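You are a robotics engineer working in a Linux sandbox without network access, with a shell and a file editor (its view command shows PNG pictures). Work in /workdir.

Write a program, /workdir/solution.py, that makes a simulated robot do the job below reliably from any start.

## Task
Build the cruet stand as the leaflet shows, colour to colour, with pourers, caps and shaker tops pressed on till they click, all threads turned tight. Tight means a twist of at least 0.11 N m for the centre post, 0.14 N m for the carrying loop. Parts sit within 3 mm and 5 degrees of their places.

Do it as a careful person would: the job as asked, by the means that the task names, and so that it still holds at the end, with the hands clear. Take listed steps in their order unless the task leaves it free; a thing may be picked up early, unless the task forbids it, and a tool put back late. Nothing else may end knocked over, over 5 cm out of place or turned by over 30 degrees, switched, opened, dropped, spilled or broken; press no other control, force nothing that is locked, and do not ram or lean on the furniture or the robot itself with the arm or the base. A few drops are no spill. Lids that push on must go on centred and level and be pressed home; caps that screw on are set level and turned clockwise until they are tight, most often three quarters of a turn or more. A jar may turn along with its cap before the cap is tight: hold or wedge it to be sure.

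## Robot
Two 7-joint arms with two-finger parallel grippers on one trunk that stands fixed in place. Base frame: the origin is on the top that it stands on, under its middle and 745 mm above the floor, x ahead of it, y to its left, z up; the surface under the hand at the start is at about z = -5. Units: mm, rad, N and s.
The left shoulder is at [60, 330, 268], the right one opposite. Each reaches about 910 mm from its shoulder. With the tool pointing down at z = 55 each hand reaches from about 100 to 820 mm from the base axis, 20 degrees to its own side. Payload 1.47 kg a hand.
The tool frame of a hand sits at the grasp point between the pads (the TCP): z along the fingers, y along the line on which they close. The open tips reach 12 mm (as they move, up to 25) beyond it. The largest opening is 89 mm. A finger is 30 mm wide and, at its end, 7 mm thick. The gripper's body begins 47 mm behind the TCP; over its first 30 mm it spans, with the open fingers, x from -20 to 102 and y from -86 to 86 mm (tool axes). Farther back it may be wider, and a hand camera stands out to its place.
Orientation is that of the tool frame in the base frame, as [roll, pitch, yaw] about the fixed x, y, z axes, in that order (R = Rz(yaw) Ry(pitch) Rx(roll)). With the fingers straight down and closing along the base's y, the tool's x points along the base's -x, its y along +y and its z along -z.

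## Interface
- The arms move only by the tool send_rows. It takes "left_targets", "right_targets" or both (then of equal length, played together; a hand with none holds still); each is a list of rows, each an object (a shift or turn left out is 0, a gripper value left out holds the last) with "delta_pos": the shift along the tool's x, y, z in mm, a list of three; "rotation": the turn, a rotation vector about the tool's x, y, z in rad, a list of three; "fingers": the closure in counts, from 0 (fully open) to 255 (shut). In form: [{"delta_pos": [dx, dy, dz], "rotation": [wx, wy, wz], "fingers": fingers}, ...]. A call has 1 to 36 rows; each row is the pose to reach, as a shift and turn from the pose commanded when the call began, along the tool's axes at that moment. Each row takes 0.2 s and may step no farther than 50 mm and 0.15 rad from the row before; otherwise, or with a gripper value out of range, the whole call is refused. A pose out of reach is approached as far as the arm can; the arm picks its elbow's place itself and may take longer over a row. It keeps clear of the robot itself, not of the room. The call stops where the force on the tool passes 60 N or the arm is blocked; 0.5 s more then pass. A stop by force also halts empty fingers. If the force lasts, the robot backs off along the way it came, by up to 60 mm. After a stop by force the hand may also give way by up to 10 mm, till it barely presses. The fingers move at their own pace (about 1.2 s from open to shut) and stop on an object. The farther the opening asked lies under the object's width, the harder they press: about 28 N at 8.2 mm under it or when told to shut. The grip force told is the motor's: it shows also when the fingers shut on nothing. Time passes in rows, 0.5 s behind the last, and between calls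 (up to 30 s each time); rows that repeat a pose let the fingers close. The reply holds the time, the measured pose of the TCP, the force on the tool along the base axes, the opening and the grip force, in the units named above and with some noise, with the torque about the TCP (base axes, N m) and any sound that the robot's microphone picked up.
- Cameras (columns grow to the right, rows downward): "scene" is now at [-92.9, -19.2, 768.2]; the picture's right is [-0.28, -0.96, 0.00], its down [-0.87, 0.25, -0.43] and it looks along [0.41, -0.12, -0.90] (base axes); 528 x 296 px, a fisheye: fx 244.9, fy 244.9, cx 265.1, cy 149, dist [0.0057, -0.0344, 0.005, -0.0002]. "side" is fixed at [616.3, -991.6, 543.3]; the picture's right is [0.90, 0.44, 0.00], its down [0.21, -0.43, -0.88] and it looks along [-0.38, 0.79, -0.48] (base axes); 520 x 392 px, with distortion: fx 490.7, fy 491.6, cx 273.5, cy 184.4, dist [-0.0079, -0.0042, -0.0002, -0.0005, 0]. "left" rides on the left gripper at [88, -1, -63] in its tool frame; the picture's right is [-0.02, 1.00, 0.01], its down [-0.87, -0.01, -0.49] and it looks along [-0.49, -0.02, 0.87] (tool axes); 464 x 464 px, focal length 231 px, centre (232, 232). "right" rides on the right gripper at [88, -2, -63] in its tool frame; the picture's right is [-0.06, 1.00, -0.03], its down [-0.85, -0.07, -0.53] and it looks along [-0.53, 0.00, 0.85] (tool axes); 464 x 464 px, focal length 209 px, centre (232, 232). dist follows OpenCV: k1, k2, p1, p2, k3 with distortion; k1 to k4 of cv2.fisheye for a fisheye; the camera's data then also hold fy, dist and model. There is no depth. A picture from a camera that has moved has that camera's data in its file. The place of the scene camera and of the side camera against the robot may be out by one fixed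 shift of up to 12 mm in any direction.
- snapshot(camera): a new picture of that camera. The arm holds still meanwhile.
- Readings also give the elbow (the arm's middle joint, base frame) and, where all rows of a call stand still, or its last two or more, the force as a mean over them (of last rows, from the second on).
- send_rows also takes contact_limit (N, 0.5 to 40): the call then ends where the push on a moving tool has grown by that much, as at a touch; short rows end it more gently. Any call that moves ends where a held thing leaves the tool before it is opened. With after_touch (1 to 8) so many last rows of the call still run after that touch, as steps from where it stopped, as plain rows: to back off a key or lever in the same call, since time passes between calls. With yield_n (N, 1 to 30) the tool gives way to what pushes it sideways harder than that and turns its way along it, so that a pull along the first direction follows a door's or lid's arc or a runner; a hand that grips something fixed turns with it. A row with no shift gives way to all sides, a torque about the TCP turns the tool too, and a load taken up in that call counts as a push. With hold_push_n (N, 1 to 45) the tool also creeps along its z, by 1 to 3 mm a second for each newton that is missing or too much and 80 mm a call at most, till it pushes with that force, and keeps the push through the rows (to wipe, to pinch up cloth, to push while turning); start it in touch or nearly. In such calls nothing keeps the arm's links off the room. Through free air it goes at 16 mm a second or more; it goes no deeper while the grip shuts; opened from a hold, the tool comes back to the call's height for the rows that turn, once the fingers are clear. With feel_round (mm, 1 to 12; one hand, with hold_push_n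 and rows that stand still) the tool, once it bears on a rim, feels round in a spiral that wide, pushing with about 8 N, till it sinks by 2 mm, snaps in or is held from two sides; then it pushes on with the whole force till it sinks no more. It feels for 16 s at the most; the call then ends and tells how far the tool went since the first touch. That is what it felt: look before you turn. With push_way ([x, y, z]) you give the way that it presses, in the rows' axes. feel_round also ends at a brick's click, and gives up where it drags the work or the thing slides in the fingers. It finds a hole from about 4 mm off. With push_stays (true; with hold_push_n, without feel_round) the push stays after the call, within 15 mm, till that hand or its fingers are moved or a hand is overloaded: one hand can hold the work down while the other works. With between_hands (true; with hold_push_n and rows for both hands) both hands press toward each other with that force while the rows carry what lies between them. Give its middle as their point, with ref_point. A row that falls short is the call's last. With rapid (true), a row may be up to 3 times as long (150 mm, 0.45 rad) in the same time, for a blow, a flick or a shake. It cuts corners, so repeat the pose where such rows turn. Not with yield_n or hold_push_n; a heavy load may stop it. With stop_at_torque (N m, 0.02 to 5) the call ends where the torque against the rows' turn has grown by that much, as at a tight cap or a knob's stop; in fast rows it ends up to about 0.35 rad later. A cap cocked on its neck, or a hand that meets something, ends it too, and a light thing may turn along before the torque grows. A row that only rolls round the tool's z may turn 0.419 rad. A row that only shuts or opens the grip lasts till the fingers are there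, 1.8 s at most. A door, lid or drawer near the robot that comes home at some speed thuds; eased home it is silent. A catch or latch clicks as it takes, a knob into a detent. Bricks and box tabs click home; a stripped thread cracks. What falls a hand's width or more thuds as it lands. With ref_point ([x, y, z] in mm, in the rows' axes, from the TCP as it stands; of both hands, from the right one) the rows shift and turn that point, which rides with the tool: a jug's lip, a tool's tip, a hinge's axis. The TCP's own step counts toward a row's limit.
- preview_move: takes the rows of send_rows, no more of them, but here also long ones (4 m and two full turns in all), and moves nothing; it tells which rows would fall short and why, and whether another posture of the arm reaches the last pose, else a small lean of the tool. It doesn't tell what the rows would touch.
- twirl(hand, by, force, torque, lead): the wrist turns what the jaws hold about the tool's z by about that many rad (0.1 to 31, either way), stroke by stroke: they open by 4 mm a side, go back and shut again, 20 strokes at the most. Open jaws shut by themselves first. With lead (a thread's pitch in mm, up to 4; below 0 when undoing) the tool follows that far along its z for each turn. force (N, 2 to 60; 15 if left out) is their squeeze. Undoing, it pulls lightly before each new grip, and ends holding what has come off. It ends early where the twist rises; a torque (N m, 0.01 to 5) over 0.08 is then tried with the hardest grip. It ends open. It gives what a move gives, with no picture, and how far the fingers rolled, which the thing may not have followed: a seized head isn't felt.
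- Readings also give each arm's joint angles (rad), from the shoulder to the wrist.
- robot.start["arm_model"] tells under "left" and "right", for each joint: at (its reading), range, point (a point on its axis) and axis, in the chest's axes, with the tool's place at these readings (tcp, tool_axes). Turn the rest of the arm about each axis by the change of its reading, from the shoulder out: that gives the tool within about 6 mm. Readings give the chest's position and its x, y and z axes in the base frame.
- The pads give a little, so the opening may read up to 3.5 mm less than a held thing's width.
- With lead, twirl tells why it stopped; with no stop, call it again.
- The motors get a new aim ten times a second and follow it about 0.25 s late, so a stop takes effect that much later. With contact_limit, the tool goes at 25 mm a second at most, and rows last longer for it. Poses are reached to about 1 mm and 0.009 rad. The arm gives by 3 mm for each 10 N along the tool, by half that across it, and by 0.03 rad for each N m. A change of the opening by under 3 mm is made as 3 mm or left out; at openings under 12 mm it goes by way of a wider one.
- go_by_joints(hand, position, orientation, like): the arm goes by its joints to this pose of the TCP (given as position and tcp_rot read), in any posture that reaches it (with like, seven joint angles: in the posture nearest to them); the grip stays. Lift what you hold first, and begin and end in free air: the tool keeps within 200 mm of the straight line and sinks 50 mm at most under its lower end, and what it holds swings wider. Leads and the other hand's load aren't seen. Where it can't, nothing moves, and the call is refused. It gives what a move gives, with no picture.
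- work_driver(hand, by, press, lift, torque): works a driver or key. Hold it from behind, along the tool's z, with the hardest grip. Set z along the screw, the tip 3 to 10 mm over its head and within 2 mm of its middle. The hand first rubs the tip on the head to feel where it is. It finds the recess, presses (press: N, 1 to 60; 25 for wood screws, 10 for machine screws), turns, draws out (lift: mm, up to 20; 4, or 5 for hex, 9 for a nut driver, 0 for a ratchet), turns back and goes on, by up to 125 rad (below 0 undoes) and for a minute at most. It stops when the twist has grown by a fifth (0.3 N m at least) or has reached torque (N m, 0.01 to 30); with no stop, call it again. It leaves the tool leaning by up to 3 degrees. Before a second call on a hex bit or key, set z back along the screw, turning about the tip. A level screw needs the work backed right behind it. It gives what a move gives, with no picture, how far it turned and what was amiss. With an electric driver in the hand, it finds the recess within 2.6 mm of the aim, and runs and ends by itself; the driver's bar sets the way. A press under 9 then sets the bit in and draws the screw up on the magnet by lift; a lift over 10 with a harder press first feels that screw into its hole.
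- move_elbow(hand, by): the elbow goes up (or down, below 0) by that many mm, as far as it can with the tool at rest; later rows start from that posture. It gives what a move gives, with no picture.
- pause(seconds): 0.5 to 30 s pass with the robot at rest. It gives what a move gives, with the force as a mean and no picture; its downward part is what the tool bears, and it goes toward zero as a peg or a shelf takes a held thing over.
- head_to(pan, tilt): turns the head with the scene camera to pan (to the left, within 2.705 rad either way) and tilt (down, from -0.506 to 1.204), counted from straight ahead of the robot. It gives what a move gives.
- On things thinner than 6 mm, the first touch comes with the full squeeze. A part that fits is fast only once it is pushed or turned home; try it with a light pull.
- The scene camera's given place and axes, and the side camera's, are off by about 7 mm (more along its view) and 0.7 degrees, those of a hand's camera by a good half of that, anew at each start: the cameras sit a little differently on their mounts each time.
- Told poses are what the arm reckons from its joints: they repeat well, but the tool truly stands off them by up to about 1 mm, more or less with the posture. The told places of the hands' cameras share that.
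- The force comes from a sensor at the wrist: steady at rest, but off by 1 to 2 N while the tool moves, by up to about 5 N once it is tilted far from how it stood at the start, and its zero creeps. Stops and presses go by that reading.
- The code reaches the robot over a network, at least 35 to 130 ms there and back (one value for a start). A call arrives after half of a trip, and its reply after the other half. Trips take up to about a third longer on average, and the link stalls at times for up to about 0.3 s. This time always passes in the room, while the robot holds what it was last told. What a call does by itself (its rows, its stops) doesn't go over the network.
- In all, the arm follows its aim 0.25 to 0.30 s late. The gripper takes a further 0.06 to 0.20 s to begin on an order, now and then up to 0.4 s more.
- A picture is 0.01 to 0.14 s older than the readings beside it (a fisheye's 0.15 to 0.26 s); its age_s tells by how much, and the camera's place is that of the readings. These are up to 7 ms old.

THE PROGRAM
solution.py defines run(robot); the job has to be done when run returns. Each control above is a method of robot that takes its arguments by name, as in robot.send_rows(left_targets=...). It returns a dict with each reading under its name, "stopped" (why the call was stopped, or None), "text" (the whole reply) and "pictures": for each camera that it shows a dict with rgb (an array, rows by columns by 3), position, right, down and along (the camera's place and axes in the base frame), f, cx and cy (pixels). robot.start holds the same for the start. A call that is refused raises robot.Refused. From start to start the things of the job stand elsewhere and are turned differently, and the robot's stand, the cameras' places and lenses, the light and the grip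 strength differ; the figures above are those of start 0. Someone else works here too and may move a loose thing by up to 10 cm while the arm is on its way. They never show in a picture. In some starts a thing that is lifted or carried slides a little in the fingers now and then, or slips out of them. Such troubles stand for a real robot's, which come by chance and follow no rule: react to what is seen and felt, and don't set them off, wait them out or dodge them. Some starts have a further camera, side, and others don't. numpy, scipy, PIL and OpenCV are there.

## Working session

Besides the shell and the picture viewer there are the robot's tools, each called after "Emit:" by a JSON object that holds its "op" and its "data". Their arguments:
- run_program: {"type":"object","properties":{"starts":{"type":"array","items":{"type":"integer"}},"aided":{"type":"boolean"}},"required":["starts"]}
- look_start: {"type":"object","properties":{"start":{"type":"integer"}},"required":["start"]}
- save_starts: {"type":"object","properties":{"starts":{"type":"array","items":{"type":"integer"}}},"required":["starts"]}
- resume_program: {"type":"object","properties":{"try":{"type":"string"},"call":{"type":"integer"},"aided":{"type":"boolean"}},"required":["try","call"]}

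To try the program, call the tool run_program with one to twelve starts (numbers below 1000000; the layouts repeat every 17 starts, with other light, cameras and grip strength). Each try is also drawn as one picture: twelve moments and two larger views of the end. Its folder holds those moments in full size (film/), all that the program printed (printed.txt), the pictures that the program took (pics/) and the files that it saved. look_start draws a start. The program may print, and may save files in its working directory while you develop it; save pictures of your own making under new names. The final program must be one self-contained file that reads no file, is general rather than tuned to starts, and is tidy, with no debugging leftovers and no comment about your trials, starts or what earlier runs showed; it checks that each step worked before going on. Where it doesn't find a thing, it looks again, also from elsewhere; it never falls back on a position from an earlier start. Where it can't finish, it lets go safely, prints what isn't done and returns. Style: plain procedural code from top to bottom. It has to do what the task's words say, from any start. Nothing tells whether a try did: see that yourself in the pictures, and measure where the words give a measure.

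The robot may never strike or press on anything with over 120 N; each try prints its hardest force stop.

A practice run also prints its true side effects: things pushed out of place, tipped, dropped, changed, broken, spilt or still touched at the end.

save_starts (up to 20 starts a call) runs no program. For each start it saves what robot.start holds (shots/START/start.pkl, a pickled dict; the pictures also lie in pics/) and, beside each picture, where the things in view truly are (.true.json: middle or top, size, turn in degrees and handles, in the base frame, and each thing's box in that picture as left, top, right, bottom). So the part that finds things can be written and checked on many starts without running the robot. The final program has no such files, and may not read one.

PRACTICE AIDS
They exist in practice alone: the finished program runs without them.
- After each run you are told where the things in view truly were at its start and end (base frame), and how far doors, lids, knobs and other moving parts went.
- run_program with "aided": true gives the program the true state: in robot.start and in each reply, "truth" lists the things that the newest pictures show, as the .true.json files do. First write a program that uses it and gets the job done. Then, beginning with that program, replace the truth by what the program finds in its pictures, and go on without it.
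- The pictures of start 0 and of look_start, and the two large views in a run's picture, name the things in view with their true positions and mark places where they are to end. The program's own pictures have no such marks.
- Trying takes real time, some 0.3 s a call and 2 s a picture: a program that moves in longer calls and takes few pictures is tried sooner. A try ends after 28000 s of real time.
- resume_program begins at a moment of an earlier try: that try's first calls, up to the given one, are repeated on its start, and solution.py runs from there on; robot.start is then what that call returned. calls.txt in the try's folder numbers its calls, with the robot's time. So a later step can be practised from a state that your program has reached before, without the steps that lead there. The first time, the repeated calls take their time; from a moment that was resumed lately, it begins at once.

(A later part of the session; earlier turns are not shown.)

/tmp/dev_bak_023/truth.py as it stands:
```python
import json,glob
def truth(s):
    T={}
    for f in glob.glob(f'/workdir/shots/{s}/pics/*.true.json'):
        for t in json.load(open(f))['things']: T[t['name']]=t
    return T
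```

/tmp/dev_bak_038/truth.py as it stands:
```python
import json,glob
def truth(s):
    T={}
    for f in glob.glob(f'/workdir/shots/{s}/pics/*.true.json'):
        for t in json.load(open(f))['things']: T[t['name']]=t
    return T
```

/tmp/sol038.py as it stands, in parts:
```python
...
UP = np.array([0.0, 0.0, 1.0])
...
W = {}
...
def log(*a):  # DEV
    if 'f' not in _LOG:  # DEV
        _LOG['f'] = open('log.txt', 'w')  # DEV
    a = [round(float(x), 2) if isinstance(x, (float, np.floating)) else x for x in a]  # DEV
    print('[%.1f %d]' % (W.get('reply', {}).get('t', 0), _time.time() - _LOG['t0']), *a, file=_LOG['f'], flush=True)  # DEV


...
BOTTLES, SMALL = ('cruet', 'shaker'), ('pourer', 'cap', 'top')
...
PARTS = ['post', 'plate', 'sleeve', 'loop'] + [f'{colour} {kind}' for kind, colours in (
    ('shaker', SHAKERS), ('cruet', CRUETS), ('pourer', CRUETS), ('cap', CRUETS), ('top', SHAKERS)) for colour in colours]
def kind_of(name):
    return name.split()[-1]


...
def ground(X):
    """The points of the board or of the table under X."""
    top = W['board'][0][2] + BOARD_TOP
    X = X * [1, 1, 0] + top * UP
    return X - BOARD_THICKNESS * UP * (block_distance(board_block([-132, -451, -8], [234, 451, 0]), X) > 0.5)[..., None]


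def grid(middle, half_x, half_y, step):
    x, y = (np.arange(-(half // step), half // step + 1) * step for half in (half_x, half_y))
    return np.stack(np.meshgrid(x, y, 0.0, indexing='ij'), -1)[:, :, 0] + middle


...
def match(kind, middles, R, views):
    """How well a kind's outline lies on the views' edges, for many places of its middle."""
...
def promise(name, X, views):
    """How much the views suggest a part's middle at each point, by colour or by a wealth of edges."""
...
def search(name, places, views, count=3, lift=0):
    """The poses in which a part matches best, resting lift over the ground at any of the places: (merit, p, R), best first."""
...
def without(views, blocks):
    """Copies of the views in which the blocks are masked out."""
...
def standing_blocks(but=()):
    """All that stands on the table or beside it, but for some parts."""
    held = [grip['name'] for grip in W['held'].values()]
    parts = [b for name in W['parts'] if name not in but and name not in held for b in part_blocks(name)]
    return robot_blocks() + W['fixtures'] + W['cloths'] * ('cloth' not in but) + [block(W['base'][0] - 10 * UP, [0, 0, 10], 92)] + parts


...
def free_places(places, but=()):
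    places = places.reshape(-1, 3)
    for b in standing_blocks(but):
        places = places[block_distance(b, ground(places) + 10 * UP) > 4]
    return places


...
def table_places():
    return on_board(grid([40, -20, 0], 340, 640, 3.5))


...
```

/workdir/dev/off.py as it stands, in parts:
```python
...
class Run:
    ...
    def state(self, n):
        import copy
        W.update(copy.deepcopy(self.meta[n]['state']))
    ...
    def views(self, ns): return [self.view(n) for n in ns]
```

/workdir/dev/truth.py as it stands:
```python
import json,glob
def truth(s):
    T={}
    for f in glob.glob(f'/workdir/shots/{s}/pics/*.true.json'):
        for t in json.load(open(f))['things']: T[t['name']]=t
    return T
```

```bash
cd /workdir/dev && cat p6_survey.py; python - <<'EOF'
import glob,re,collections,numpy as np
S=collections.defaultdict(list)
for f in glob.glob('../runs/03[018]_*/log.txt')+glob.glob('../runs/028_*/log.txt'):
    for l in open(f):
        m=re.search(r'measured (.*?) 0\.0 (\S+) 0\.0',l)
        if m: S[m.group(1).split()[-1]].append(float(m.group(2)))
for k,v in S.items():
    print(k,len(v),np.histogram(v,[-1,.2,.25,.3,.33,.36,.4,.45,.5,.6,1])[0])
EOF
```

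```text
# ---------------------------------------------------------------- what stands around

def ground_blocks():
    """The table and the board, with the board's nests, pegs and strips."""
    blocks = [board_block([-900, -900, -100], [900, 900, -BOARD_THICKNESS]), board_block([-132, -451, -20], [234, 451, 0]),
              board_block([62, 289, 0], [218, 301, 8]), board_block([115, 199, 0], [165, 211, 8])]
    blocks += [board_block([x, y, 0], [x, y, 9], 13) for x, y in ((-75, 255), (-75, 190), (-70, -270), (-70, -335))]
    return blocks + [board_block([x, y, 0], [x, y, 15], 5) for x, y in ((55, -145), (140, 265))]


def standing_blocks(but=()):
    """All that stands on the table or beside it, but for some parts."""
    held = [grip['name'] for grip in W['held'].values()]
    parts = [b for name in W['parts'] if name not in but and name not in held for b in part_blocks(name)]
    return robot_blocks() + W['fixtures'] + W['cloths'] * ('cloth' not in but) + [block(W['base'][0] - 10 * UP, [0, 0, 10], 92)] + parts


def obstacles(but=()):
    if 'board' not in W:
        return robot_blocks() + [block([400, 0, 0], [600, 900, 170])]
    walls = [board_block([-1500, 730, -800], [1500, 900, 1500]), block([-500, 0, 0], [120, 2000, 1500])]
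    return ground_blocks() + standing_blocks(but) + foot_zones() + walls + W['unseen']


def held_balls(hand):
    if hand not in W['held']:
        return np.zeros((0, 4))
    grip = W['held'][hand]
    balls = part_balls(grip['name'])
    return np.c_[balls[:, :3] @ grip['R'].T + grip['p'], balls[:, 3]]


# ---------------------------------------------------------------- looking

CAMERA_AT, CAMERA_RAY = np.array([88.0, 0, -63]), np.array([-np.sin(0.35), 0, np.cos(0.35)])


def nearer_hand(X):
    return 'left' if X[1] > 0 else 'right'


def look(hand, target, distance, wish, but=()):
    """A view of a point from about a distance, or None. wish(way to the camera, tool axes) rates the poses."""
    if not park(other_hand(hand)):
        return None
    R = np.array([tool_axes(yaw, tilt) for tilt in (-0.75, -0.55, -0.35, -0.15, 0.1, 0.35, 0.7, 0.95, 1.15)
                  for yaw in np.arange(12) * np.pi / 6] * 3)
    farther = np.repeat([1, 1.25, 1.6], len(R) // 3)
    way = -R @ CAMERA_RAY
    p = target + distance * farther[:, None] * way - R @ CAMERA_AT
    blocks = obstacles()
    gap = tool_gaps(p, R, np.vstack([hand_balls(89), held_balls(hand), [45, 0, -30, 30], [0, 0, -15, 25]]), blocks).min(1)
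    sight = gaps(target + way[:, None] * np.linspace(25, distance, 14)[:, None], np.zeros(14), standing_blocks(but)).min(1)
    cost = wish(way, R) + 5 * (farther - 1) + 0.3 * np.clip(12 - sight, 0, 16) + np.where(gap > 18, 0, np.inf)
    for some in np.array_split(np.argsort(cost)[:np.isfinite(cost).sum()], [30, 100]):
        if len(some):
            q, strain = find_postures(hand, p[some, None], R[some, None], blocks, joints(hand))
            total = cost[some] + strain + 0.4 * np.abs(q - joints(hand)).max(1)
            for k in np.argsort(total)[:3]:
                if np.isfinite(total[k]) and travel(hand, q[k]):
                    set_opening(hand, opening(hand) if hand in W['held'] else 89)
                    return snap(hand)
    return None


def look_round(hand, target, distance, count, but=(), slant=0.6, views=()):
    """Adds views of a point, each from a new direction, slant off the vertical."""
    views = list(views)
    for _ in range(count):
        had = [unit(camera(view)[0] - target) for view in views]
        view = look(hand, target, distance, lambda way, R: 8 * (np.arccos(way[:, 2].clip(0, 1)) - slant) ** 2
                    + sum(12 * np.maximum(way @ other - 0.6, 0) for other in had), but)
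        views += [view] if view else []
    return views


# ---------------------------------------------------------------- the survey

RIMS = KINDS['base']['shape']


def blend(X, views, cue):
    """The mean over the views of a cue (a function of a view's pixels) at each point."""
    total, weight = 0, 0.3
    for view in views:
        pixels = project(view, X)
        clear = sample(view['clear'], pixels)
        total, weight = total + clear * cue(sample(view['rgb'], pixels) / (2 * np.median(view['rgb'][::8, ::8]))), weight + clear
    return total / weight


def find_base(views):
    """The base's rough pose, from the colours of its wells: (score, p, R)."""
    X, best = grid([380, 0, 18], 400, 600, 4), (0, None, None)
    maps = {colour: blend(X, views, lambda rgb: likeness(rgb, colour)) for colour in HUES}
    spots = {colour: cv2.GaussianBlur(m, (0, 0), 3) - cv2.GaussianBlur(m, (0, 0), 9) for colour, m in maps.items()}
    for yaw in np.arange(0, 6.28, 0.08):
        R = turn(UP, yaw)
        score = sum(np.sqrt(np.roll(spots[c], -np.round(R @ WELLS[c] / 4)[:2].astype(int), (0, 1)).clip(0)) for c in HUES)
        if score.max() > best[0]:
            best = (score.max(), X.reshape(-1, 3)[score.argmax()], R)
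    return best


def calibrate():
    """Finds the base, and from many views of it how each camera sits on its hand. Gives those views."""
    views, score = [], 0
    for roll in (1.5, 0.0, -1.5):
        for hand, inward in zip(HANDS, (-roll, roll)) if score < 2.4 else ():
            q = np.r_[W['park'][hand][:6], inward]
            if travel(hand, q) or park(other_hand(hand)) and travel(hand, q):
                views.append(snap(hand))
                score, p, R = find_base(views)
    log('base', score, p)  # DEV
    if score < 1.8:
        return []
    W['board'] = W['base'] = fit(RIMS, p, R, views, [20, 20, 3, 1e-4, 1e-4, 0.3], 0.1, 1, (5, 4, 3, 2))[:2]
    W['unseen'] = [board_block([-250, -700, 0], [400, 700, 150]), board_block([325, -350, 0], [600, 350, 265])]
    choose_parks(p[1])
    for hand in HANDS:
        ahead = bearing(p - W['arm'][hand]['point'][0])
        for yaw, tilt, distance in ((2.1, -0.35, 250), (0.5, -0.35, 250), (0.3, 0.95, 330), (-1.0, 0.35, 270), (-2.1, -0.35, 250)):
            wanted = tool_axes(ahead + yaw, tilt)
            view = look(hand, W['base'][0], distance, lambda way, R: 6 * (3 - (R * wanted).sum((1, 2))))
            views += [view] if view else []
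    p, R, share = fit(RIMS, *W['base'], views, [20, 20, 10, 1e-4, 1e-4, 0.3], 0.1, 1, (9, 7, 5, 3, 2, 1.5, 1.5))
    log('calibrated', p, np.degrees(bearing(R[:, 0])), share, *[W['mount'][h] * [1, 1, 1, 200, 200, 200] for h in HANDS])  # DEV
    W['board'] = W['base'] = (p, R)
    return views if share > 0.3 else []


def find_fixtures(views):
    """The leaflet, which leans back behind the board, and any pale cloth on the table."""
    slope, foot = turn([0, 1, 0], -np.radians(60)), np.array([243, 0, BOARD_TOP - BOARD_THICKNESS])
    sheet = on_board(grid([70, 0, 0], 60, 480, 4) @ slope.T + foot)
    pale = blend(sheet, views, lambda rgb: rgb.min(-1) / (rgb.max(-1) + 0.01) * np.minimum(rgb.min(-1), 0.6)).mean(0)
    y = 4 * np.convolve(pale, np.ones(105), 'same').argmax() - 480
    W['fixtures'] = [block(on_board(slope @ [155, y, -10] + foot), [155, 214, 13], 0, W['board'][1] @ slope),
                     board_block([250, y - 214, -8], [450, y + 214, -4]), board_block([380, y - 135, -8], [450, y + 135, 200])]
    places = grid([50, -30, BOARD_TOP + 10], 330, 650, 8)
    pale = blend(on_board(places), without(views, standing_blocks()), lambda rgb: (rgb[..., 1] > 0.58) & (rgb[..., 0] > 0.92 * rgb[..., 1]))
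    pale = (cv2.blur(np.float32(pale), (7, 7)) > 0.75) & (ground(on_board(places))[..., 2] < W['board'][0][2] + BOARD_TOP - 1)
    count, labels = cv2.connectedComponents(pale.astype(np.uint8))
    for X in (places[labels == label] for label in range(1, count)):
        if len(X) > 25:
            W['cloths'].append(board_block([*X.min(0)[:2], -8], [*X.max(0)[:2], 25]))
            log('pale', X.min(0), X.max(0))  # DEV
    log('leaflet', y)  # DEV


def free_places(places, but=()):
    places = places.reshape(-1, 3)
    for b in standing_blocks(but):
        places = places[block_distance(b, ground(places) + 10 * UP) > 4]
    return places


def find_parts(places, views):
    """Looks for the parts over the places. The plain ones are taken first; what is found is no false match for the next."""
    for least in (0.38, 0.1):
        for kind in ('plate', 'shaker', 'cruet', 'top', 'cap', 'pourer', 'loop', 'post', 'sleeve'):
            for name in (name for name in PARTS if kind_of(name) == kind and name not in W['parts']):
                found = search(name, free_places(places), without(views, standing_blocks()), 6 if kind in BOTTLES else 4)
                score, p, R = found[0]
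                log('found', name, score, p, R[:, 2], [round(float(f[0]), 2) for f in found[1:]])  # DEV
                if score > least:
                    W['parts'][name] = dict(p=p, R=R)


def scan_table(slant=0.0):
    """Views of the whole table, from above or, with a slant, from its left or right."""
    views = []
    for x, y in ((150, -220), (170, -450), (-110, -470), (-150, -200), (-150, 200), (-110, 450), (150, 450), (150, 220)):
        target = on_board([x, y, BOARD_TOP])
        for hand in (nearer_hand(target), other_hand(nearer_hand(target))):
            view = look(hand, target, 290, lambda way, R: 20 * (1 - way @ unit([abs(slant) / 3, slant, 1])))
            if view:
                views.append(view)
                break
    return views


def table_places():
    return on_board(grid([40, -20, 0], 340, 640, 3.5))


def survey():
    views = calibrate()
    if not views:
        return False
    views += scan_table()
    W['board'] = W['base'] = fit(RIMS, *W['base'], views, [20, 20, 10, 1e-4, 1e-4, 0.3], 0.1, 1, (2, 1.5, 1.5))[:2]
    log('calibrated', W['base'][0], *[W['mount'][h] * [1, 1, 1, 200, 200, 200] for h in HANDS])  # DEV
    find_fixtures(views)
    find_parts(table_places(), views[2:])
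    W['unseen'] = []
    for hand in (other_hand(nearer_hand(W['base'][0])), nearer_hand(W['base'][0])):
        views += look_round(hand, W['base'][0], 140, 2)
    W['board'] = W['base'] = fit(RIMS, *W['base'], without(views, [b for name in W['parts'] for b in part_blocks(name)]), [20, 20, 10, 1e-4, 1e-4, 0.3], 0.1, 1, (3, 2, 1.5, 1.5))[:2]
    log('calibrated', W['base'][0], *[W['mount'][h] * [1, 1, 1, 200, 200, 200] for h in HANDS])  # DEV
    return True
post 50 [ 0  0  0  0  0  0  4  7 39  0]
plate 48 [ 0  0  0  0  0  0  0  0  0 48]
sleeve 53 [ 0  2  1  1  1  0  0  0  0 48]
loop 52 [ 0  0  0  0  0  0  1  0 15 36]
shaker 122 [ 3  0  0  0  0  0  2  7 92 18]
cruet 236 [  4   0   2   0   0   0   1  43 170  16]
pourer 352 [ 76   8  11   2   1   2  10  45 178  19]
cap 301 [ 22   1   0   0   0   0   0   2  34 242]
top 113 [  2   0   1   0   0   0   0   0   3 107]
```

```bash
cd /workdir/dev && grep -H 'measured sleeve 0.0 0.[0-5]' ../runs/03[018]_*/log.txt ../runs/028_*/log.txt | cut -c1-200; grep -H 'found sleeve' ../runs/03[018]_*/log.txt | cut -c1-200
```

```text
../runs/038_start140/log.txt:[281.8 449] measured sleeve 0.0 0.32 0.0 [305.32 280.97   4.73] [1.   0.   0.01] [ 14.13  -1.52 -77.72] [40, 41]
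../runs/038_start140/log.txt:[299.9 466] measured sleeve 0.0 0.33 0.0 [193.31 306.72   6.64] [ 1.   -0.01 -0.  ] [-6.08  0.4  -0.47] [45, 46]
../runs/038_start140/log.txt:[306.7 475] measured sleeve 0.0 0.24 0.0 [445.12 286.45  13.23] [-1.    0.02 -0.  ] [ 3.55  6.95 -1.94] [47, 48]
../runs/038_start140/log.txt:[314.0 483] measured sleeve 0.0 0.27 0.0 [215.4  289.47  28.22] [ 1.   -0.02  0.  ] [-6.79 -0.49 13.17] [49, 50]
../runs/038_start146/log.txt:[294.9 495] measured sleeve 0.0 0.22 0.0 [ 521.67 -186.59    5.42] [-0.  0.  1.] [12.27  2.11  1.19] [40, 41]
../runs/030_start57/log.txt:[54.3 290] found sleeve 0.71 [ 459.78 -273.16    2.51] [0. 0. 1.] [0.39, 0.35, 0.28]
../runs/030_start59/log.txt:[60.7 306] found sleeve 0.73 [443.38 -79.14   8.18] [0. 0. 1.] [0.28, 0.24, 0.22]
../runs/030_start60/log.txt:[60.9 290] found sleeve 0.7 [ 333.89 -312.28    4.6 ] [0. 0. 1.] [0.39, 0.32, 0.3]
../runs/030_start63/log.txt:[58.4 328] found sleeve 0.72 [478.83 -91.64   1.95] [0. 0. 1.] [0.47, 0.43, 0.28]
../runs/030_start65/log.txt:[66.3 291] found sleeve 0.64 [ 461.18 -351.91    3.41] [0. 0. 1.] [0.41, 0.29, 0.28]
../runs/030_start67/log.txt:[63.8 303] found sleeve 0.77 [ 310.51 -376.02    7.03] [0. 0. 1.] [0.24, 0.22, 0.22]
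../runs/030_start69/log.txt:[59.3 305] found sleeve 0.65 [466.88 230.83   7.32] [0. 0. 1.] [0.43, 0.41, 0.39]
../runs/030_start70/log.txt:[65.9 304] found sleeve 0.76 [524.1  188.08   3.79] [0. 0. 1.] [0.28, 0.26, 0.25]
../runs/030_start72/log.txt:[63.0 322] found sleeve 0.65 [ 511.29 -247.58    2.84] [0. 0. 1.] [0.45, 0.43, 0.38]
../runs/030_start75/log.txt:[63.0 311] found sleeve 0.74 [ 354.04 -162.56    1.97] [0. 0. 1.] [0.29, 0.23, 0.21]
../runs/030_start78/log.txt:[63.0 307] found sleeve 0.73 [ 507.73 -187.66    3.03] [0. 0. 1.] [0.38, 0.26, 0.19]
../runs/030_start81/log.txt:[67.8 307] found sleeve 0.65 [521.91 104.97  -0.09] [0. 0. 1.] [0.32, 0.29, 0.29]
../runs/031_start100/log.txt:[60.2 258] found sleeve 0.62 [ 461.15 -255.8     7.4 ] [0. 0. 1.] [0.26, 0.23, 0.23]
../runs/031_start102/log.txt:[65.2 262] found sleeve 0.75 [ 364.73 -325.91    3.64] [0. 0. 1.] [0.31, 0.29, 0.27]
../runs/031_start103/log.txt:[58.9 236] found sleeve 0.72 [465.88 230.17   7.65] [0. 0. 1.] [0.44, 0.36, 0.28]
../runs/031_start105/log.txt:[59.4 251] found sleeve 0.59 [ 505.97 -309.15    0.73] [0. 0. 1.] [0.42, 0.3, 0.25]
../runs/031_start107/log.txt:[63.8 240] found sleeve 0.69 [523.37 182.47  -0.83] [0. 0. 1.] [0.36, 0.27, 0.26]
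../runs/031_start113/log.txt:[60.8 255] found sleeve 0.64 [ 490.2 -122.7    2.4] [0. 0. 1.] [0.33, 0.29, 0.22]
../runs/031_start114/log.txt:[61.0 278] found sleeve 0.72 [480.49 -90.5   -0.6 ] [0. 0. 1.] [0.28, 0.25, 0.22]
../runs/031_start117/log.txt:[59.6 255] found sleeve 0.68 [ 461.09 -256.38    7.83] [0. 0. 1.] [0.28, 0.26, 0.24]
../runs/031_start119/log.txt:[56.5 236] found sleeve 0.73 [ 364.18 -325.91    3.08] [0. 0. 1.] [0.31, 0.24, 0.23]
../runs/031_start122/log.txt:[58.0 258] found sleeve 0.56 [ 505.96 -308.34    0.89] [0. 0. 1.] [0.37, 0.32, 0.29]
../runs/031_start124/log.txt:[62.4 256] found sleeve 0.74 [523.35 182.24  -1.87] [0. 0. 1.] [0.32, 0.31, 0.22]
../runs/031_start130/log.txt:[62.4 254] found sleeve 0.7 [ 488.07 -123.96    2.63] [0. 0. 1.] [0.33, 0.24, 0.22]
../runs/038_start117/log.txt:[60.0 239] found sleeve 0.67 [ 460.99 -256.41    7.73] [0. 0. 1.] [0.26, 0.26, 0.21]
../runs/038_start122/log.txt:[59.0 245] found sleeve 0.56 [ 505.88 -308.46    1.03] [0. 0. 1.] [0.36, 0.32, 0.28]
../runs/038_start140/log.txt:[63.2 243] found sleeve 0.41 [371.18 282.56   3.43] [0. 0. 1.] [0.27, 0.27, 0.26]
../runs/038_start141/log.txt:[61.6 241] found sleeve 0.72 [522.49 182.74  -1.45] [0. 0. 1.] [0.31, 0.22, 0.22]
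../runs/038_start142/log.txt:[55.5 240] found sleeve 0.73 [ 459.58 -274.09    1.58] [0. 0. 1.] [0.43, 0.39, 0.31]
../runs/038_start143/log.txt:[61.9 224] found sleeve 0.73 [ 353.99 -162.24    2.75] [0. 0. 1.] [0.29, 0.25, 0.22]
../runs/038_start144/log.txt:[56.0 239] found sleeve 0.78 [441.99 -78.04   9.18] [0. 0. 1.] [0.34, 0.32, 0.32]
../runs/038_start145/log.txt:[56.6 207] found sleeve 0.67 [ 334.18 -310.66    5.37] [0. 0. 1.] [0.42, 0.4, 0.37]
../runs/038_start146/log.txt:[64.2 243] found sleeve 0.7 [ 509.32 -188.66    4.22] [0. 0. 1.] [0.33, 0.28, 0.18]
../runs/038_start147/log.txt:[60.2 236] found sleeve 0.69 [ 489.3  -121.57    3.04] [0. 0. 1.] [0.34, 0.32, 0.24]
../runs/038_start148/log.txt:[62.3 260] found sleeve 0.75 [480.24 -91.48   0.83] [0. 0. 1.] [0.41, 0.4, 0.21]
../runs/038_start149/log.txt:[62.8 246] found sleeve 0.64 [523.02 103.93   0.01] [0. 0. 1.] [0.56, 0.44, 0.32]
```

```bash
cd /workdir/dev && grep 'found' ../runs/038_start140/log.txt | cut -c1-200; ./ls1 038_start140 | cut -c1-250
```

```text
[63.2 104] found plate 0.63 [505.49 197.89  11.43] [0. 0. 1.] [0.55, 0.19, 0.17]
[63.2 108] found orange shaker 0.64 [ 445.77 -601.68    3.43] [0. 0. 1.] [0.52, 0.3, 0.22, 0.16, 0.15]
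[63.2 111] found green shaker 0.49 [ 520.61 -322.69    3.43] [0. 0. 1.] [0.32, 0.24, 0.16, 0.14, 0.09]
[63.2 115] found black cruet 0.56 [ 519.2  -425.28    3.43] [0. 0. 1.] [0.28, 0.21, 0.21, 0.12, 0.07]
[63.2 119] found yellow cruet 0.69 [ 521.52 -605.01    3.43] [0. 0. 1.] [0.21, 0.21, 0.18, 0.12, 0.06]
[63.2 123] found blue cruet 0.52 [369.75 256.91   3.43] [0. 0. 1.] [0.21, 0.12, 0.06, 0.06, 0.05]
[63.2 127] found red cruet 0.52 [318.88 116.38   3.43] [0. 0. 1.] [0.12, 0.06, 0.05, 0.05, 0.05]
[63.2 135] found orange top 0.72 [ 350.3  -403.24    3.43] [0. 0. 1.] [0.65, 0.34, 0.3]
[63.2 143] found green top 0.68 [328.16  34.6    3.43] [0. 0. 1.] [0.57, 0.32, 0.17]
[63.2 149] found black cap 0.73 [ 84.96 117.29   4.93] [ 0.85 -0.52  0.  ] [0.51, 0.43, 0.39]
[63.2 157] found yellow cap 0.61 [ 284.43 -340.67   12.93] [-0.68  0.74  0.  ] [0.27, 0.24, 0.22]
[63.2 165] found blue cap 0.62 [ 197.32 -567.1    12.93] [-0.08 -1.    0.  ] [0.42, 0.38, 0.36]
[63.2 172] found red cap 0.67 [ 89.06 235.92   4.93] [-0.08 -1.    0.  ] [0.37, 0.36, 0.32]
[63.2 183] found black pourer 0.49 [ 121.78 -455.21    7.73] [ 0.64 -0.77  0.  ] [0.29, 0.27, 0.27]
[63.2 194] found yellow pourer 0.46 [295.71 317.14   7.73] [-0.08 -1.    0.  ] [0.24, 0.2, 0.15]
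[63.2 206] found blue pourer 0.46 [142.66 -27.82   7.73] [ 0.25 -0.97  0.  ] [0.31, 0.23, 0.2]
[63.2 218] found red pourer 0.45 [ 220.09 -513.97   15.73] [-0.75 -0.66  0.  ] [0.32, 0.23, 0.23]
[63.2 235] found loop 0.48 [ 477.93 -102.05   18.66] [ 0.54 -0.81 -0.24] [0.27, 0.25, 0.24]
[63.2 239] found post 0.51 [380.   -23.25   3.43] [0. 0. 1.] [0.25, 0.25, 0.2]
[63.2 243] found sleeve 0.41 [371.18 282.56   3.43] [0. 0. 1.] [0.27, 0.27, 0.26]
[660.8 928] refused left [ 0.98  0.94  0.32  0.55 -0.26  1.67 -1.59] [ 0.89  1.18  0.25  0.67 -0.36  0.98 -2.8 ] it found no way there; nothing moved
[1235.4 1531] refused left [ 0.25 -0.67  1.1   2.94  0.7   1.09  2.72] [ 0.88 -0.22  0.28  2.82  0.12  1.29  0.01] it found no way there; nothing moved
[1235.4 1531] refused left [ 0.55 -0.66  1.09  2.95  0.63  1.04  2.54] [ 0.88 -0.22  0.28  2.82  0.12  1.29  0.01] it found no way there; nothing moved
# 038_start140

107 post 0: M0.56 <R,0,0.0,0.0,0.4,0.7> S0.52 H-1.0/0.51 H0.5/0.54 p4 STOP(the torque grew by the amoun) t.08 t.11 t.11 t.43 I0.48 [0.03 0.02 0.07]
233 plate 0: M0.62 <L,-10,0.0,3.5,4.1,6.2> S0.53 H0.5/0.54 H1.0/0.39 p-1 I0.64 [0.73 -0. -0.92]
275 sleeve 0: M0.32 A M0.33 A M0.24 A M0.27 A M0.76 <R,0,0.0,0.0,0.4,2.0> S0.77 H0.0/0.72 H-0.5/0.64 p1 I0.67 [-0.49 -0.12 0.43]
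376 loop 0: M0.64 <R,-60,0.0,0.0,1.1,2.1> S0.63 H2.0/0.53 H0.5/0.48 {stud 7.5} p6 STOP(the torque grew by the amoun) t.09 t.1 t.29 t.35 I0.42 [-0.23 -0.67 -0.01]
601 orange shaker 0: M0.6 <R,-20,0.0,0.0,0.4,2.7> S0.56 H-1.0/0.51 H0.0/0.44 p-1 I0.51 [0.58 -0.82 -2.35]
643 green shaker 0: M0.57 <L,-20,0.0,0.0,2.8,6.4> S0.54 H-1.0/0.51 REFUSED H-2.0/0.48 p-2 I0.5 [0.02 -1.11 -2.29]
687 black cruet 0: M0.56 <R,-20,0.0,0.0,0.2,0.6> S0.47 H0.0/0.46 H1.5/0.47 p2 I0.53 [0.48 -0.29 0.35]
726 yellow cruet 0: M0.57 <R,-20,0.0,0.0,0.4,1.4> S0.53 H1.5/0.5 H-0.5/0.51 p2 I0.56 [0.48 0.22 -1.93]
765 blue cruet 0: M0.54 <L,-20,0.0,0.0,0.1,0.7> S0.48 H0.5/0.56 H1.0/0.47 p1 I0.54 [0.19 -0.04 1.29]
804 red cruet 0: M0.53 <R,-20,0.0,0.0,0.5,1.4> S0.49 H-0.5/0.5 H-0.5/0.48 p1 I0.52 [1.07 -0.3 1.51]
846 black pourer 0: M0.63 <R,-45,0.0,0.1,3.1,4.0> S0.57 H-1.5/0.55 H-0.5/0.6 p0 *snap I0.46 [-0.31 0.29 -0.03]
890 yellow pourer 0: M0.55 <R,-45,0.0,0.2,6.3,7.3> S0.53 H-2.0/0.53 H-0.5/0.62 *snap p0 I0.61 [-0.13 -0.25 -0.39]
938 blue pourer 0: M0.48 <L,75,0.0,2.5,3.4,5.7> S0.58 H-0.5/0.43 H0.0/0.48 p-0 *snap I0.69 [-0.45 -0.32 -2.36]
991 red pourer 0: M0.51 <R,-45,0.0,0.5,2.7,4.0> S0.51 H-1.0/0.5 H-1.5/0.51 p-0 *snap I0.63 [-2.67 -3.76 0.09]
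1039 black cap 0: M0.78 <R,-35,0.0,0.9,3.5,4.4> S0.85 H1.0/0.77 H-0.5/0.83 p1 *snap I0.67 [-1.07 2.35 -0.26]
1110 yellow cap 0: M0.72 <R,-45,0.0,0.6,3.3,4.5> S0.76 H-1.0/0.49 H-0.5/0.74 p1 *snap I0.64 [-0.18 -0.17 0. ]
1161 blue cap 0: M0.7 <R,90,0.0,4.1,7.4,10.1> S0.71 H-0.5/0.72 H1.0/0.65 p1 *snap I0.63 [-0.01 -0.25 -1.17]
1230 red cap 0: REFUSED REFUSED NOROUTE NOROUTE NOROUTE M0.69 <L,-45,0.0,4.6,6.9,8.4> S0.77 H-0.5/0.54 H0.5/0.6 p18 p18 p18 p18 p1 *snap I0.66 [0.8 3.11 -0.53]
1313 orange top 0: M0.71 <R,-20,0.0,1.8,2.0,3.3> S0.57 H-1.0/0.62 H-0.5/0.56 *snap p1 I0.74 [-0.94 0.17 0.19]
1353 green top 0: M0.75 <L,-20,0.0,1.8,2.0,4.3> S0.55 H-0.5/0.69 H-1.0/0.66 *snap p0 I0.71 [-1.76 0.64 -0.18]
1396 review: I0.68 [0.08 -0.33 0.05] I0.6 [-0.05 0.17 -0.56] I0.73 [0.02 -0.17 0.54] I0.6 [1.19 0.42 -0.05] I0.61 [0.19 -0.21 -0.12] I0.64 [0.89 0.42 -0.01]
```

```bash
cd /workdir/dev && cat off.py; cat p3_eye.py; grep -n 'leaflet\|snap' ../runs/038_start140/log.txt | head -30
```

```text
# offline harness: loads the program's parts and replays saved pictures
import pickle, glob, os, sys, time
os.chdir('/workdir/dev')
for _f in ['p1_head.py', 'p2_arm.py'] + sorted(glob.glob('p[3-9]*.py')):
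    exec(compile(open(_f).read(), _f, 'exec'))
from truth import truth
np.set_printoptions(suppress=True, linewidth=220, precision=2)
def log(*a): print(*[round(float(x), 2) if isinstance(x, (float, np.floating)) else x for x in a])
def log_reply(*a): pass
def keep(*a, **k): pass
class Fake:
    def snapshot(self, camera): return {'pictures': {camera: self.pic}}
def boot(s):
    r = Fake(); r.start = pickle.load(open(f'/workdir/shots/{s}/start.pkl', 'rb')); begin(r)
def old_view(f):
    p = pickle.load(open(f, 'rb')); W['robot'].pic = p; rep = dict(W['reply']); W['reply'] = rep
    for h in HANDS:
        if 'q' in p:
            tcp, axes = forward(h, p['q'][h])[:2]
            rep[h + '_joint angles'] = p['q'][h]; rep[h + '_position'] = tcp[0]; rep[h + '_tcp_rot'] = Rot.from_matrix(axes[0]).as_euler('xyz')
    h = p['cam']
    rep[h + '_position'] = p['tcp']; rep[h + '_tcp_rot'] = Rot.from_matrix(p['R']).as_euler('xyz'); rep[h + '_width'] = p.get('width', 88.8)
    return snap(h)
def tile(ims, out, cols):
    ims = list(ims); H = max(i.shape[0] for i in ims); Wd = max(i.shape[1] for i in ims)
    ims = [np.pad(i, ((0, H - i.shape[0]), (0, Wd - i.shape[1]), (0, 0))) for i in ims]
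    while len(ims) % cols: ims.append(np.zeros_like(ims[0]))
    cv2.imwrite(out, np.vstack([np.hstack(ims[i:i + cols]) for i in range(0, len(ims), cols)]))
def u8(im, g=1.0): return np.ascontiguousarray(np.clip(im[..., ::-1] * g, 0, 255).astype(np.uint8))
def overlay(shape, p, R, views, size=240, gain=1.4, margin=1.25):
    ims = []
    for v in views:
        X, T, outer = outline(shape, (camera(v)[0] - p) @ R); px = project(v, X @ R.T + p); c = (px.max(0) + px.min(0)) / 2
        s = size / max(30, np.ptp(px, axis=0).max() * margin)
        M = np.array([[s, 0, size / 2 - c[0] * s], [0, s, size / 2 - c[1] * s]])
        im = cv2.warpAffine(u8(v['rgb'], gain), M, (size, size), flags=cv2.INTER_CUBIC)
        for q, ou in zip(px * s + M[:, 2], outer): cv2.circle(im, tuple(np.round(q * 4).astype(int)), 3, (0, 255, 0) if ou else (255, 0, 255), -1, cv2.LINE_AA, 2)
        ims.append(np.ascontiguousarray(im[::-1, ::-1]))
    return ims
def cal0():
    W['mount']['right']=np.array([-0.84,2.08,1.18,.9,.16,.23])/[1,1,1,200,200,200];W['mount']['left']=np.array([-2.38,2.57,2.52,2.05,-1.01,-1.03])/[1,1,1,200,200,200]
    W['board']=(np.array([285.7,-157.2,19.9]),turn(UP,np.radians(3.5)))
TN={'post':'centre post','plate':'ring plate','sleeve':'wooden sleeve','loop':'carrying loop','black cruet':'soy cruet','blue cruet':'vinegar cruet','red cruet':'chilli cruet','yellow cruet':'sesame cruet','green shaker':'pepper shaker','orange shaker':'spice shaker'}
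def terr(T,name,p,R):
    t=T.get(TN.get(name,name.replace(' cap',' spout cap')))
    return np.nan if t is None else np.linalg.norm((p+KINDS[kind_of(name)]['height']/2*R[:,2]-t['centre'])[:2])
class Run:
    def __init__(self, d):
        self.d = d = d if '/' in d else sorted(glob.glob(f'/workdir/runs/{d}' if '_' in d else f'/workdir/runs/*_start{d}'))[-1]
        self.s = int(d.split('start')[-1].split('_')[0]); self.meta = [None]
        with open(d + '/views.pkl', 'rb') as f:
            while True:
                try: self.meta.append(pickle.load(f))
                except EOFError: break
        pics = sorted(glob.glob(d + '/pics/*_left.png') + glob.glob(d + '/pics/*_right.png'), key=lambda f: int(os.path.basename(f).split('_')[0]))
        self.pics = [None] + pics[-(len(self.meta) - 1):]
        boot(self.s if os.path.exists(f'/workdir/shots/{self.s}/start.pkl') else 0)
    def state(self, n):
        import copy
        W.update(copy.deepcopy(self.meta[n]['state']))
    def view(self, n):
        m = self.meta[n]; keepr = W['reply']; W['reply'] = m['state']['reply']
        W['robot'].pic = dict(m['picture'], rgb=cv2.imread(self.pics[n])[:, :, ::-1]); v = snap(m['hand']); W['reply'] = keepr; v['n'] = n
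        return v
    def views(self, ns): return [self.view(n) for n in ns]


# ---------------------------------------------------------------- pictures

def camera(view):
    """The place and the axes of a view's camera, corrected by how it sits on its mount."""
    mount = W['mount'][view['hand']]
    return view['place'] + view['axes'] @ mount[:3], view['axes'] @ Rot.from_rotvec(mount[3:]).as_matrix()


def project(view, X):
    eye, axes = camera(view)
    d = (X - eye) @ axes
    return d[..., :2] / np.maximum(d[..., 2:], 1.0) * view['f'] + view['centre']


def sample(image, pixels):
    """The image's values at the pixels; 0 outside of it."""
    flat = pixels.reshape(-1, 2).astype(np.float32)
    rows = np.pad(flat, ((0, 1000 - len(flat) % 1000), (0, 0))).reshape(-1, 1000, 2)
    values = cv2.remap(image, np.clip(rows, -9, 9000), None, cv2.INTER_LINEAR)
    return values.reshape((-1,) + image.shape[2:])[:len(flat)].reshape(pixels.shape[:-1] + image.shape[2:])


BALL = unit(np.random.default_rng(0).normal(size=(100, 3)))


def cover(view, mask, balls):
    """Clears the mask where the hull of some balls (x, y, z, radius) stands in the picture."""
    eye, axes = camera(view)
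    X = (balls[:, None, :3] + balls[:, None, 3:] * BALL).reshape(-1, 3)
    X = X[(X - eye) @ axes[:, 2] > 10]
    if len(X) > 2:
        cv2.fillConvexPoly(mask, cv2.convexHull(project(view, X).astype(np.int32)), 0)


def edge_field(rgb):
    """The edges of a picture as vectors of twice their normal's angle, 1 long where an edge is plain."""
    level = 8 * (cv2.GaussianBlur(rgb.mean(2), (0, 0), 2)[..., None] + 20)
    gx, gy = cv2.Sobel(rgb, -1, 1, 0) / level, cv2.Sobel(rgb, -1, 0, 1) / level
    field = np.dstack([(gx * gx - gy * gy).mean(2), (2 * gx * gy).mean(2)])
    power = (gx * gx + gy * gy).mean(2)
    return cv2.GaussianBlur(field / (power[..., None] + 0.04 ** 2), (0, 0), 0.7)


def snap(hand):
    """A new view of a hand's camera. Its mask `clear` leaves out what the robot itself hides."""
    reply = W['robot'].snapshot(camera=hand)
    picture = reply['pictures'][hand]
    rgb = cv2.GaussianBlur(np.asarray(picture['rgb'], np.float32), (0, 0), 0.7)
    view = dict(hand=hand, place=np.array(picture['position'], float), f=picture['f'], rgb=rgb,
                axes=Rot.from_matrix(np.c_[picture['right'], picture['down'], picture['along']]).as_matrix(),
                centre=np.array([picture['cx'], picture['cy']]) - 0.5, clear=np.zeros(rgb.shape[:2], np.float32))
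    view['clear'][4:-4, 4:-4] = 1
    (p, R), balls = tool_pose(hand), hand_balls(opening(hand))
    for group in (balls[:20], balls[20:40], balls[40:43], balls[43:46], balls[46:64]):
        cover(view, view['clear'], np.c_[group[:, :3] @ R.T + p, 1.25 * group[:, 3] + 1])
    view['edges'] = edges = edge_field(rgb)
    view['corners'] = cv2.GaussianBlur(np.linalg.norm(edges, axis=2), (0, 0), 6) - np.linalg.norm(cv2.GaussianBlur(edges, (0, 0), 6), axis=2)
    view['albedo'] = rgb / (2 * cv2.medianBlur(rgb.mean(2).astype(np.uint8), 101)[..., None].astype(np.float32) + 1)
    keep(view, picture, reply.get('truth'))  # DEV
    return view


# For each colour: its hue and how far that may stray (degrees), and the saturation at which it begins.
HUES = dict(blue=(220, 25, 0.3), orange=(22, 11, 0.4), green=(132, 25, 0.25), yellow=(46, 11, 0.4), red=(1, 12, 0.4))


def likeness(rgb, colour):
    """How well pixels (1 is white) match a colour, from 0 to 1."""
    hue, saturation, value = cv2.cvtColor(np.float32(rgb).reshape(1, -1, 3), cv2.COLOR_RGB2HSV)[0].T
    if colour == 'black':
        match = np.clip((0.5 - value) / 0.2, 0, 1) * np.clip((0.6 - saturation) / 0.25, 0, 1)
    else:
        middle, stray, least = HUES[colour]
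        match = np.exp(-0.5 * (((hue - middle + 180) % 360 - 180) / stray) ** 2) * np.clip((saturation - least) / 0.2, 0, 1)
    return match.reshape(np.shape(rgb)[:-1])
2:[5.7 4]    snap 1 left
4:[11.2 8]    snap 2 right
8:[18.1 14]    snap 3 left
10:[20.8 16]    snap 4 left
12:[23.3 19]    snap 5 left
14:[25.5 21]    snap 6 left
16:[27.1 22]    snap 7 left
19:[34.8 28]    snap 8 right
21:[37.4 31]    snap 9 right
23:[39.2 33]    snap 10 right
25:[42.4 36]    snap 11 right
27:[44.2 37]    snap 12 right
30:[47.1 42]    snap 13 right
32:[48.6 44]    snap 14 right
34:[51.1 46]    snap 15 right
36:[53.6 49]    snap 16 right
39:[57.5 52]    snap 17 left
41:[60.0 55]    snap 18 left
43:[61.8 57]    snap 19 left
45:[63.2 58]    snap 20 left
48:[63.2 64] leaflet 0
71:[96.7 263]    snap 21 left
73:[99.8 265]    snap 22 left
76:[105.4 270]    snap 23 right
78:[107.9 272]    snap 24 right
83:[111.4 277]    snap 25 right
85:[114.3 279]    snap 26 right
87:[116.8 281]    snap 27 right
93:[121.6 285]    snap 28 right
99:[127.8 291]    snap 29 right
```

```bash
cd /workdir/dev && cat > d30.py <<'EOF'
from off import *
r=Run('038_start140'); r.state(21); V=r.views(range(3,21)); del W['parts']['sleeve']
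X=np.array([512.5,-247.5,3.4])
pl=free_places(table_places()); print('free',np.linalg.norm((pl-X)[:,:2],axis=1).min())
Vm=without(V,standing_blocks())
mid=ground(pl)+80*UP
pr=promise('sleeve',mid,Vm); k=np.linalg.norm((pl-X)[:,:2],axis=1).argmin(); print('rank',(pr>pr[k]).sum(),len(pr),pr[k],np.sort(pr)[::-1][[0,100,500,1500,3000]])
print(match('sleeve',grid(X+80*UP,3,3,1).reshape(-1,3),np.eye(3),Vm).max())
top=mid[np.argsort(-pr)[:1500]]
import collections
print(collections.Counter(map(tuple,np.round(top[:,:2]/50).astype(int)*50)).most_common(12))
EOF
python d30.py
```

```text
free 1.572904550791114
rank 50646 60104 0.0 [0.61 0.47 0.4  0.33 0.29]
0.0
[((np.int64(200), np.int64(-700)), 94), ((np.int64(350), np.int64(-650)), 65), ((np.int64(300), np.int64(-450)), 62), ((np.int64(500), np.int64(-300)), 54), ((np.int64(300), np.int64(-650)), 53), ((np.int64(500), np.int64(-600)), 52), ((np.int64(350), np.int64(300)), 50), ((np.int64(400), np.int64(300)), 48), ((np.int64(450), np.int64(100)), 47), ((np.int64(350), np.int64(100)), 46), ((np.int64(400), np.int64(-650)), 46), ((np.int64(400), np.int64(100)), 36)]
```

```bash
cd /workdir/dev && cat > d31.py <<'EOF'
from off import *
def log(*a): pass
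for d in sys.argv[1:]:
    r=Run(d); n=next(i for i in range(1,len(r.meta)) if r.meta[i]['state']['parts']); r.state(n); V=r.views(range(3,n))
    P=dict(W['parts']); order=[nm for k in ('plate', 'shaker', 'cruet', 'top', 'cap', 'pourer', 'loop', 'post', 'sleeve') for nm in PARTS if kind_of(nm)==k]
    out=[]
    for i,nm in enumerate(order):
        if kind_of(nm) not in ('shaker','cruet','post','sleeve'): continue
        W['parts']={o:P[o] for o in order[:i] if o in P}
        pl=free_places(table_places()); res=[]
        for keepfix in (1,0):
            F=W['fixtures']; W['fixtures']=F*keepfix
            f=search(nm,pl,without(V,standing_blocks()),6 if kind_of(nm) in BOTTLES else 4); W['fixtures']=F
            res.append(f)
        out.append('%s %.2f/%.2f %.2f/%.2f%s'%(nm[:3]+nm[-3:],res[0][0][0],res[0][1][0],res[1][0][0],res[1][1][0],' DIFF' if np.linalg.norm(res[0][0][1]-res[1][0][1])>6 else ''))
    print(d,' | '.join(out),flush=True)
EOF
ls ../runs | grep '^03[18]' | head -30 | xargs -P2 -n12 timeout 570 python d31.py
```

```text
038_start117 oraker 0.49/0.32 0.49/0.32 | greker 0.52/0.37 0.52/0.37 | blauet 0.57/0.25 0.57/0.25 | yeluet 0.54/0.25 0.54/0.25 | bluuet 0.62/0.21 0.62/0.21 | reduet 0.53/0.10 0.53/0.15 | posost 0.52/0.24 0.52/0.26 | sleeve 0.67/0.27 0.68/0.27
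031_start100 oraker 0.53/0.35 0.53/0.35 | greker 0.49/0.37 0.49/0.37 | blauet 0.58/0.25 0.58/0.25 | yeluet 0.56/0.25 0.56/0.25 | bluuet 0.62/0.20 0.62/0.20 | reduet 0.52/0.11 0.52/0.18 | posost 0.52/0.27 0.52/0.27 | sleeve 0.62/0.26 0.66/0.26
031_start102 oraker 0.60/0.35 0.60/0.35 | greker 0.53/0.30 0.53/0.30 | blauet 0.61/0.23 0.61/0.23 | yeluet 0.56/0.35 0.56/0.22 | bluuet 0.52/0.22 0.52/0.22 | reduet 0.54/0.16 0.54/0.10 | posost 0.53/0.19 0.53/0.23 | sleeve 0.75/0.31 0.75/0.30
038_start122 oraker 0.55/0.34 0.55/0.34 | greker 0.52/0.38 0.52/0.38 | blauet 0.42/0.24 0.42/0.24 | yeluet 0.52/0.24 0.52/0.24 | bluuet 0.61/0.23 0.61/0.23 | reduet 0.57/0.14 0.57/0.12 | posost 0.58/0.29 0.57/0.29 | sleeve 0.56/0.36 0.56/0.38
038_start140 oraker 0.64/0.52 0.64/0.52 | greker 0.49/0.32 0.53/0.32 | blauet 0.58/0.28 0.57/0.28 | yeluet 0.69/0.21 0.69/0.21 | bluuet 0.52/0.21 0.52/0.21 | reduet 0.52/0.15 0.52/0.12 | posost 0.51/0.25 0.51/0.26 | sleeve 0.41/0.29 0.65/0.29 DIFF
031_start103 oraker 0.62/0.42 0.40/0.38 DIFF | greker 0.55/0.24 0.55/0.18 | blauet 0.65/0.24 0.62/0.24 | yeluet 0.60/0.21 0.60/0.21 | bluuet 0.47/0.21 0.34/0.21 | reduet 0.48/0.07 0.48/0.17 | posost 0.50/0.23 0.50/0.26 | sleeve 0.72/0.44 0.74/0.44
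038_start141 oraker 0.66/0.49 0.66/0.49 | greker 0.56/0.30 0.56/0.30 | blauet 0.63/0.28 0.63/0.28 | yeluet 0.70/0.22 0.70/0.22 | bluuet 0.54/0.21 0.54/0.21 | reduet 0.53/0.08 0.53/0.10 | posost 0.52/0.23 0.52/0.18 | sleeve 0.72/0.22 0.76/0.26
031_start105 oraker 0.57/0.34 0.57/0.34 | greker 0.50/0.34 0.50/0.34 | blauet 0.41/0.23 0.41/0.23 | yeluet 0.48/0.24 0.48/0.24 | bluuet 0.57/0.23 0.57/0.23 | reduet 0.59/0.11 0.59/0.11 | posost 0.55/0.29 0.55/0.29 | sleeve 0.59/0.42 0.59/0.32
038_start142 oraker 0.53/0.38 0.53/0.38 | greker 0.55/0.47 0.55/0.47 | blauet 0.67/0.23 0.67/0.23 | yeluet 0.57/0.22 0.57/0.22 | bluuet 0.52/0.23 0.52/0.23 | reduet 0.58/0.13 0.58/0.13 | posost 0.57/0.24 0.56/0.25 | sleeve 0.73/0.43 0.74/0.31
031_start107 oraker 0.62/0.50 0.62/0.50 | greker 0.48/0.28 0.48/0.28 | blauet 0.64/0.27 0.64/0.27 | yeluet 0.68/0.20 0.68/0.20 | bluuet 0.48/0.20 0.48/0.20 | reduet 0.50/0.10 0.50/0.10 | posost 0.55/0.22 0.55/0.29 | sleeve 0.69/0.35 0.75/0.25
038_start143 oraker 0.56/0.40 0.56/0.40 | greker 0.52/0.36 0.52/0.36 | blauet 0.64/0.23 0.64/0.23 | yeluet 0.51/0.24 0.51/0.24 | bluuet 0.58/0.26 0.58/0.26 | reduet 0.60/0.09 0.60/0.12 | posost 0.47/0.17 0.47/0.21 | sleeve 0.73/0.29 0.73/0.30
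031_start113 oraker 0.57/0.41 0.57/0.41 | greker 0.56/0.36 0.56/0.35 | blauet 0.57/0.23 0.58/0.23 | yeluet 0.55/0.23 0.55/0.23 | bluuet 0.57/0.22 0.59/0.22 | reduet 0.55/0.08 0.55/0.14 | posost 0.55/0.30 0.54/0.30 | sleeve 0.64/0.33 0.65/0.31
038_start144 oraker 0.64/0.44 0.64/0.44 | greker 0.56/0.28 0.56/0.28 | blauet 0.49/0.23 0.49/0.23 | yeluet 0.57/0.21 0.57/0.21 | bluuet 0.54/0.20 0.54/0.20 | reduet 0.51/0.11 0.51/0.11 | posost 0.51/0.29 0.51/0.35 | sleeve 0.78/0.34 0.82/0.34
038_start145 oraker 0.53/0.29 0.53/0.29 | greker 0.48/0.30 0.48/0.30 | blauet 0.27/0.20 0.27/0.20 | yeluet 0.51/0.20 0.40/0.20 | bluuet 0.48/0.20 0.48/0.20 | reduet 0.48/0.08 0.48/0.11 | posost 0.54/0.21 0.54/0.31 | sleeve 0.67/0.42 0.67/0.42
031_start114 oraker 0.59/0.52 0.59/0.52 | greker 0.62/0.24 0.62/0.24 | blauet 0.63/0.39 0.53/0.39 | yeluet 0.70/0.19 0.70/0.19 | bluuet 0.19/0.16 0.19/0.16 | reduet 0.48/0.19 0.48/0.09 | posost 0.48/0.23 0.48/0.29 | sleeve 0.72/0.25 0.73/0.32
038_start146 oraker 0.62/0.28 0.62/0.28 | greker 0.55/0.50 0.55/0.50 | blauet 0.49/0.28 0.49/0.28 | yeluet 0.37/0.28 0.36/0.28 | bluuet 0.61/0.21 0.61/0.21 | reduet 0.52/0.09 0.52/0.13 | posost 0.47/0.23 0.47/0.25 | sleeve 0.70/0.33 0.75/0.31
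031_start117 oraker 0.49/0.33 0.49/0.33 | greker 0.53/0.36 0.53/0.36 | blauet 0.58/0.24 0.58/0.24 | yeluet 0.55/0.24 0.55/0.24 | bluuet 0.61/0.21 0.61/0.21 | reduet 0.54/0.09 0.54/0.17 | posost 0.50/0.28 0.50/0.28 | sleeve 0.68/0.29 0.69/0.26
038_start147 oraker 0.53/0.34 0.53/0.34 | greker 0.53/0.31 0.53/0.30 | blauet 0.53/0.24 0.53/0.24 | yeluet 0.48/0.24 0.48/0.24 | bluuet 0.55/0.24 0.57/0.24 | reduet 0.59/0.08 0.59/0.12 | posost 0.52/0.22 0.52/0.22 | sleeve 0.69/0.34 0.69/0.30
031_start119 oraker 0.59/0.32 0.59/0.32 | greker 0.53/0.30 0.53/0.30 | blauet 0.60/0.21 0.61/0.21 | yeluet 0.52/0.35 0.52/0.21 | bluuet 0.52/0.19 0.52/0.19 | reduet 0.48/0.16 0.48/0.19 | posost 0.52/0.21 0.52/0.19 | sleeve 0.74/0.31 0.74/0.31
031_start122 oraker 0.54/0.35 0.54/0.35 | greker 0.51/0.38 0.51/0.38 | blauet 0.42/0.24 0.42/0.24 | yeluet 0.50/0.25 0.50/0.25 | bluuet 0.62/0.23 0.62/0.23 | reduet 0.58/0.12 0.58/0.12 | posost 0.56/0.32 0.56/0.32 | sleeve 0.56/0.37 0.56/0.42
031_start124 oraker 0.65/0.53 0.65/0.54 | greker 0.53/0.30 0.53/0.30 | blauet 0.67/0.29 0.67/0.29 | yeluet 0.72/0.22 0.71/0.22 | bluuet 0.54/0.22 0.54/0.22 | reduet 0.55/0.08 0.55/0.11 | posost 0.52/0.20 0.52/0.22 | sleeve 0.74/0.32 0.78/0.30
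031_start130 oraker 0.52/0.35 0.52/0.35 | greker 0.50/0.32 0.50/0.31 | blauet 0.55/0.22 0.55/0.23 | yeluet 0.46/0.22 0.46/0.23 | bluuet 0.56/0.21 0.57/0.21 | reduet 0.53/0.11 0.53/0.11 | posost 0.53/0.29 0.53/0.29 | sleeve 0.71/0.33 0.73/0.27
038_start148 oraker 0.54/0.38 0.54/0.38 | greker 0.58/0.17 0.58/0.17 | blauet 0.57/0.33 0.57/0.33 | yeluet 0.55/0.18 0.55/0.16 | bluuet 0.36/0.30 0.36/0.30 | reduet 0.40/0.21 0.40/0.21 | posost 0.52/0.34 0.52/0.34 | sleeve 0.75/0.41 0.75/0.41
038_start149 oraker 0.53/0.37 0.53/0.37 | greker 0.52/0.43 0.52/0.42 | blauet 0.52/0.24 0.52/0.24 | yeluet 0.24/0.22 0.24/0.22 | bluuet 0.60/0.22 0.60/0.22 | reduet 0.61/0.12 0.61/0.13 | posost 0.54/0.30 0.54/0.30 | sleeve 0.65/0.44 0.69/0.44
```

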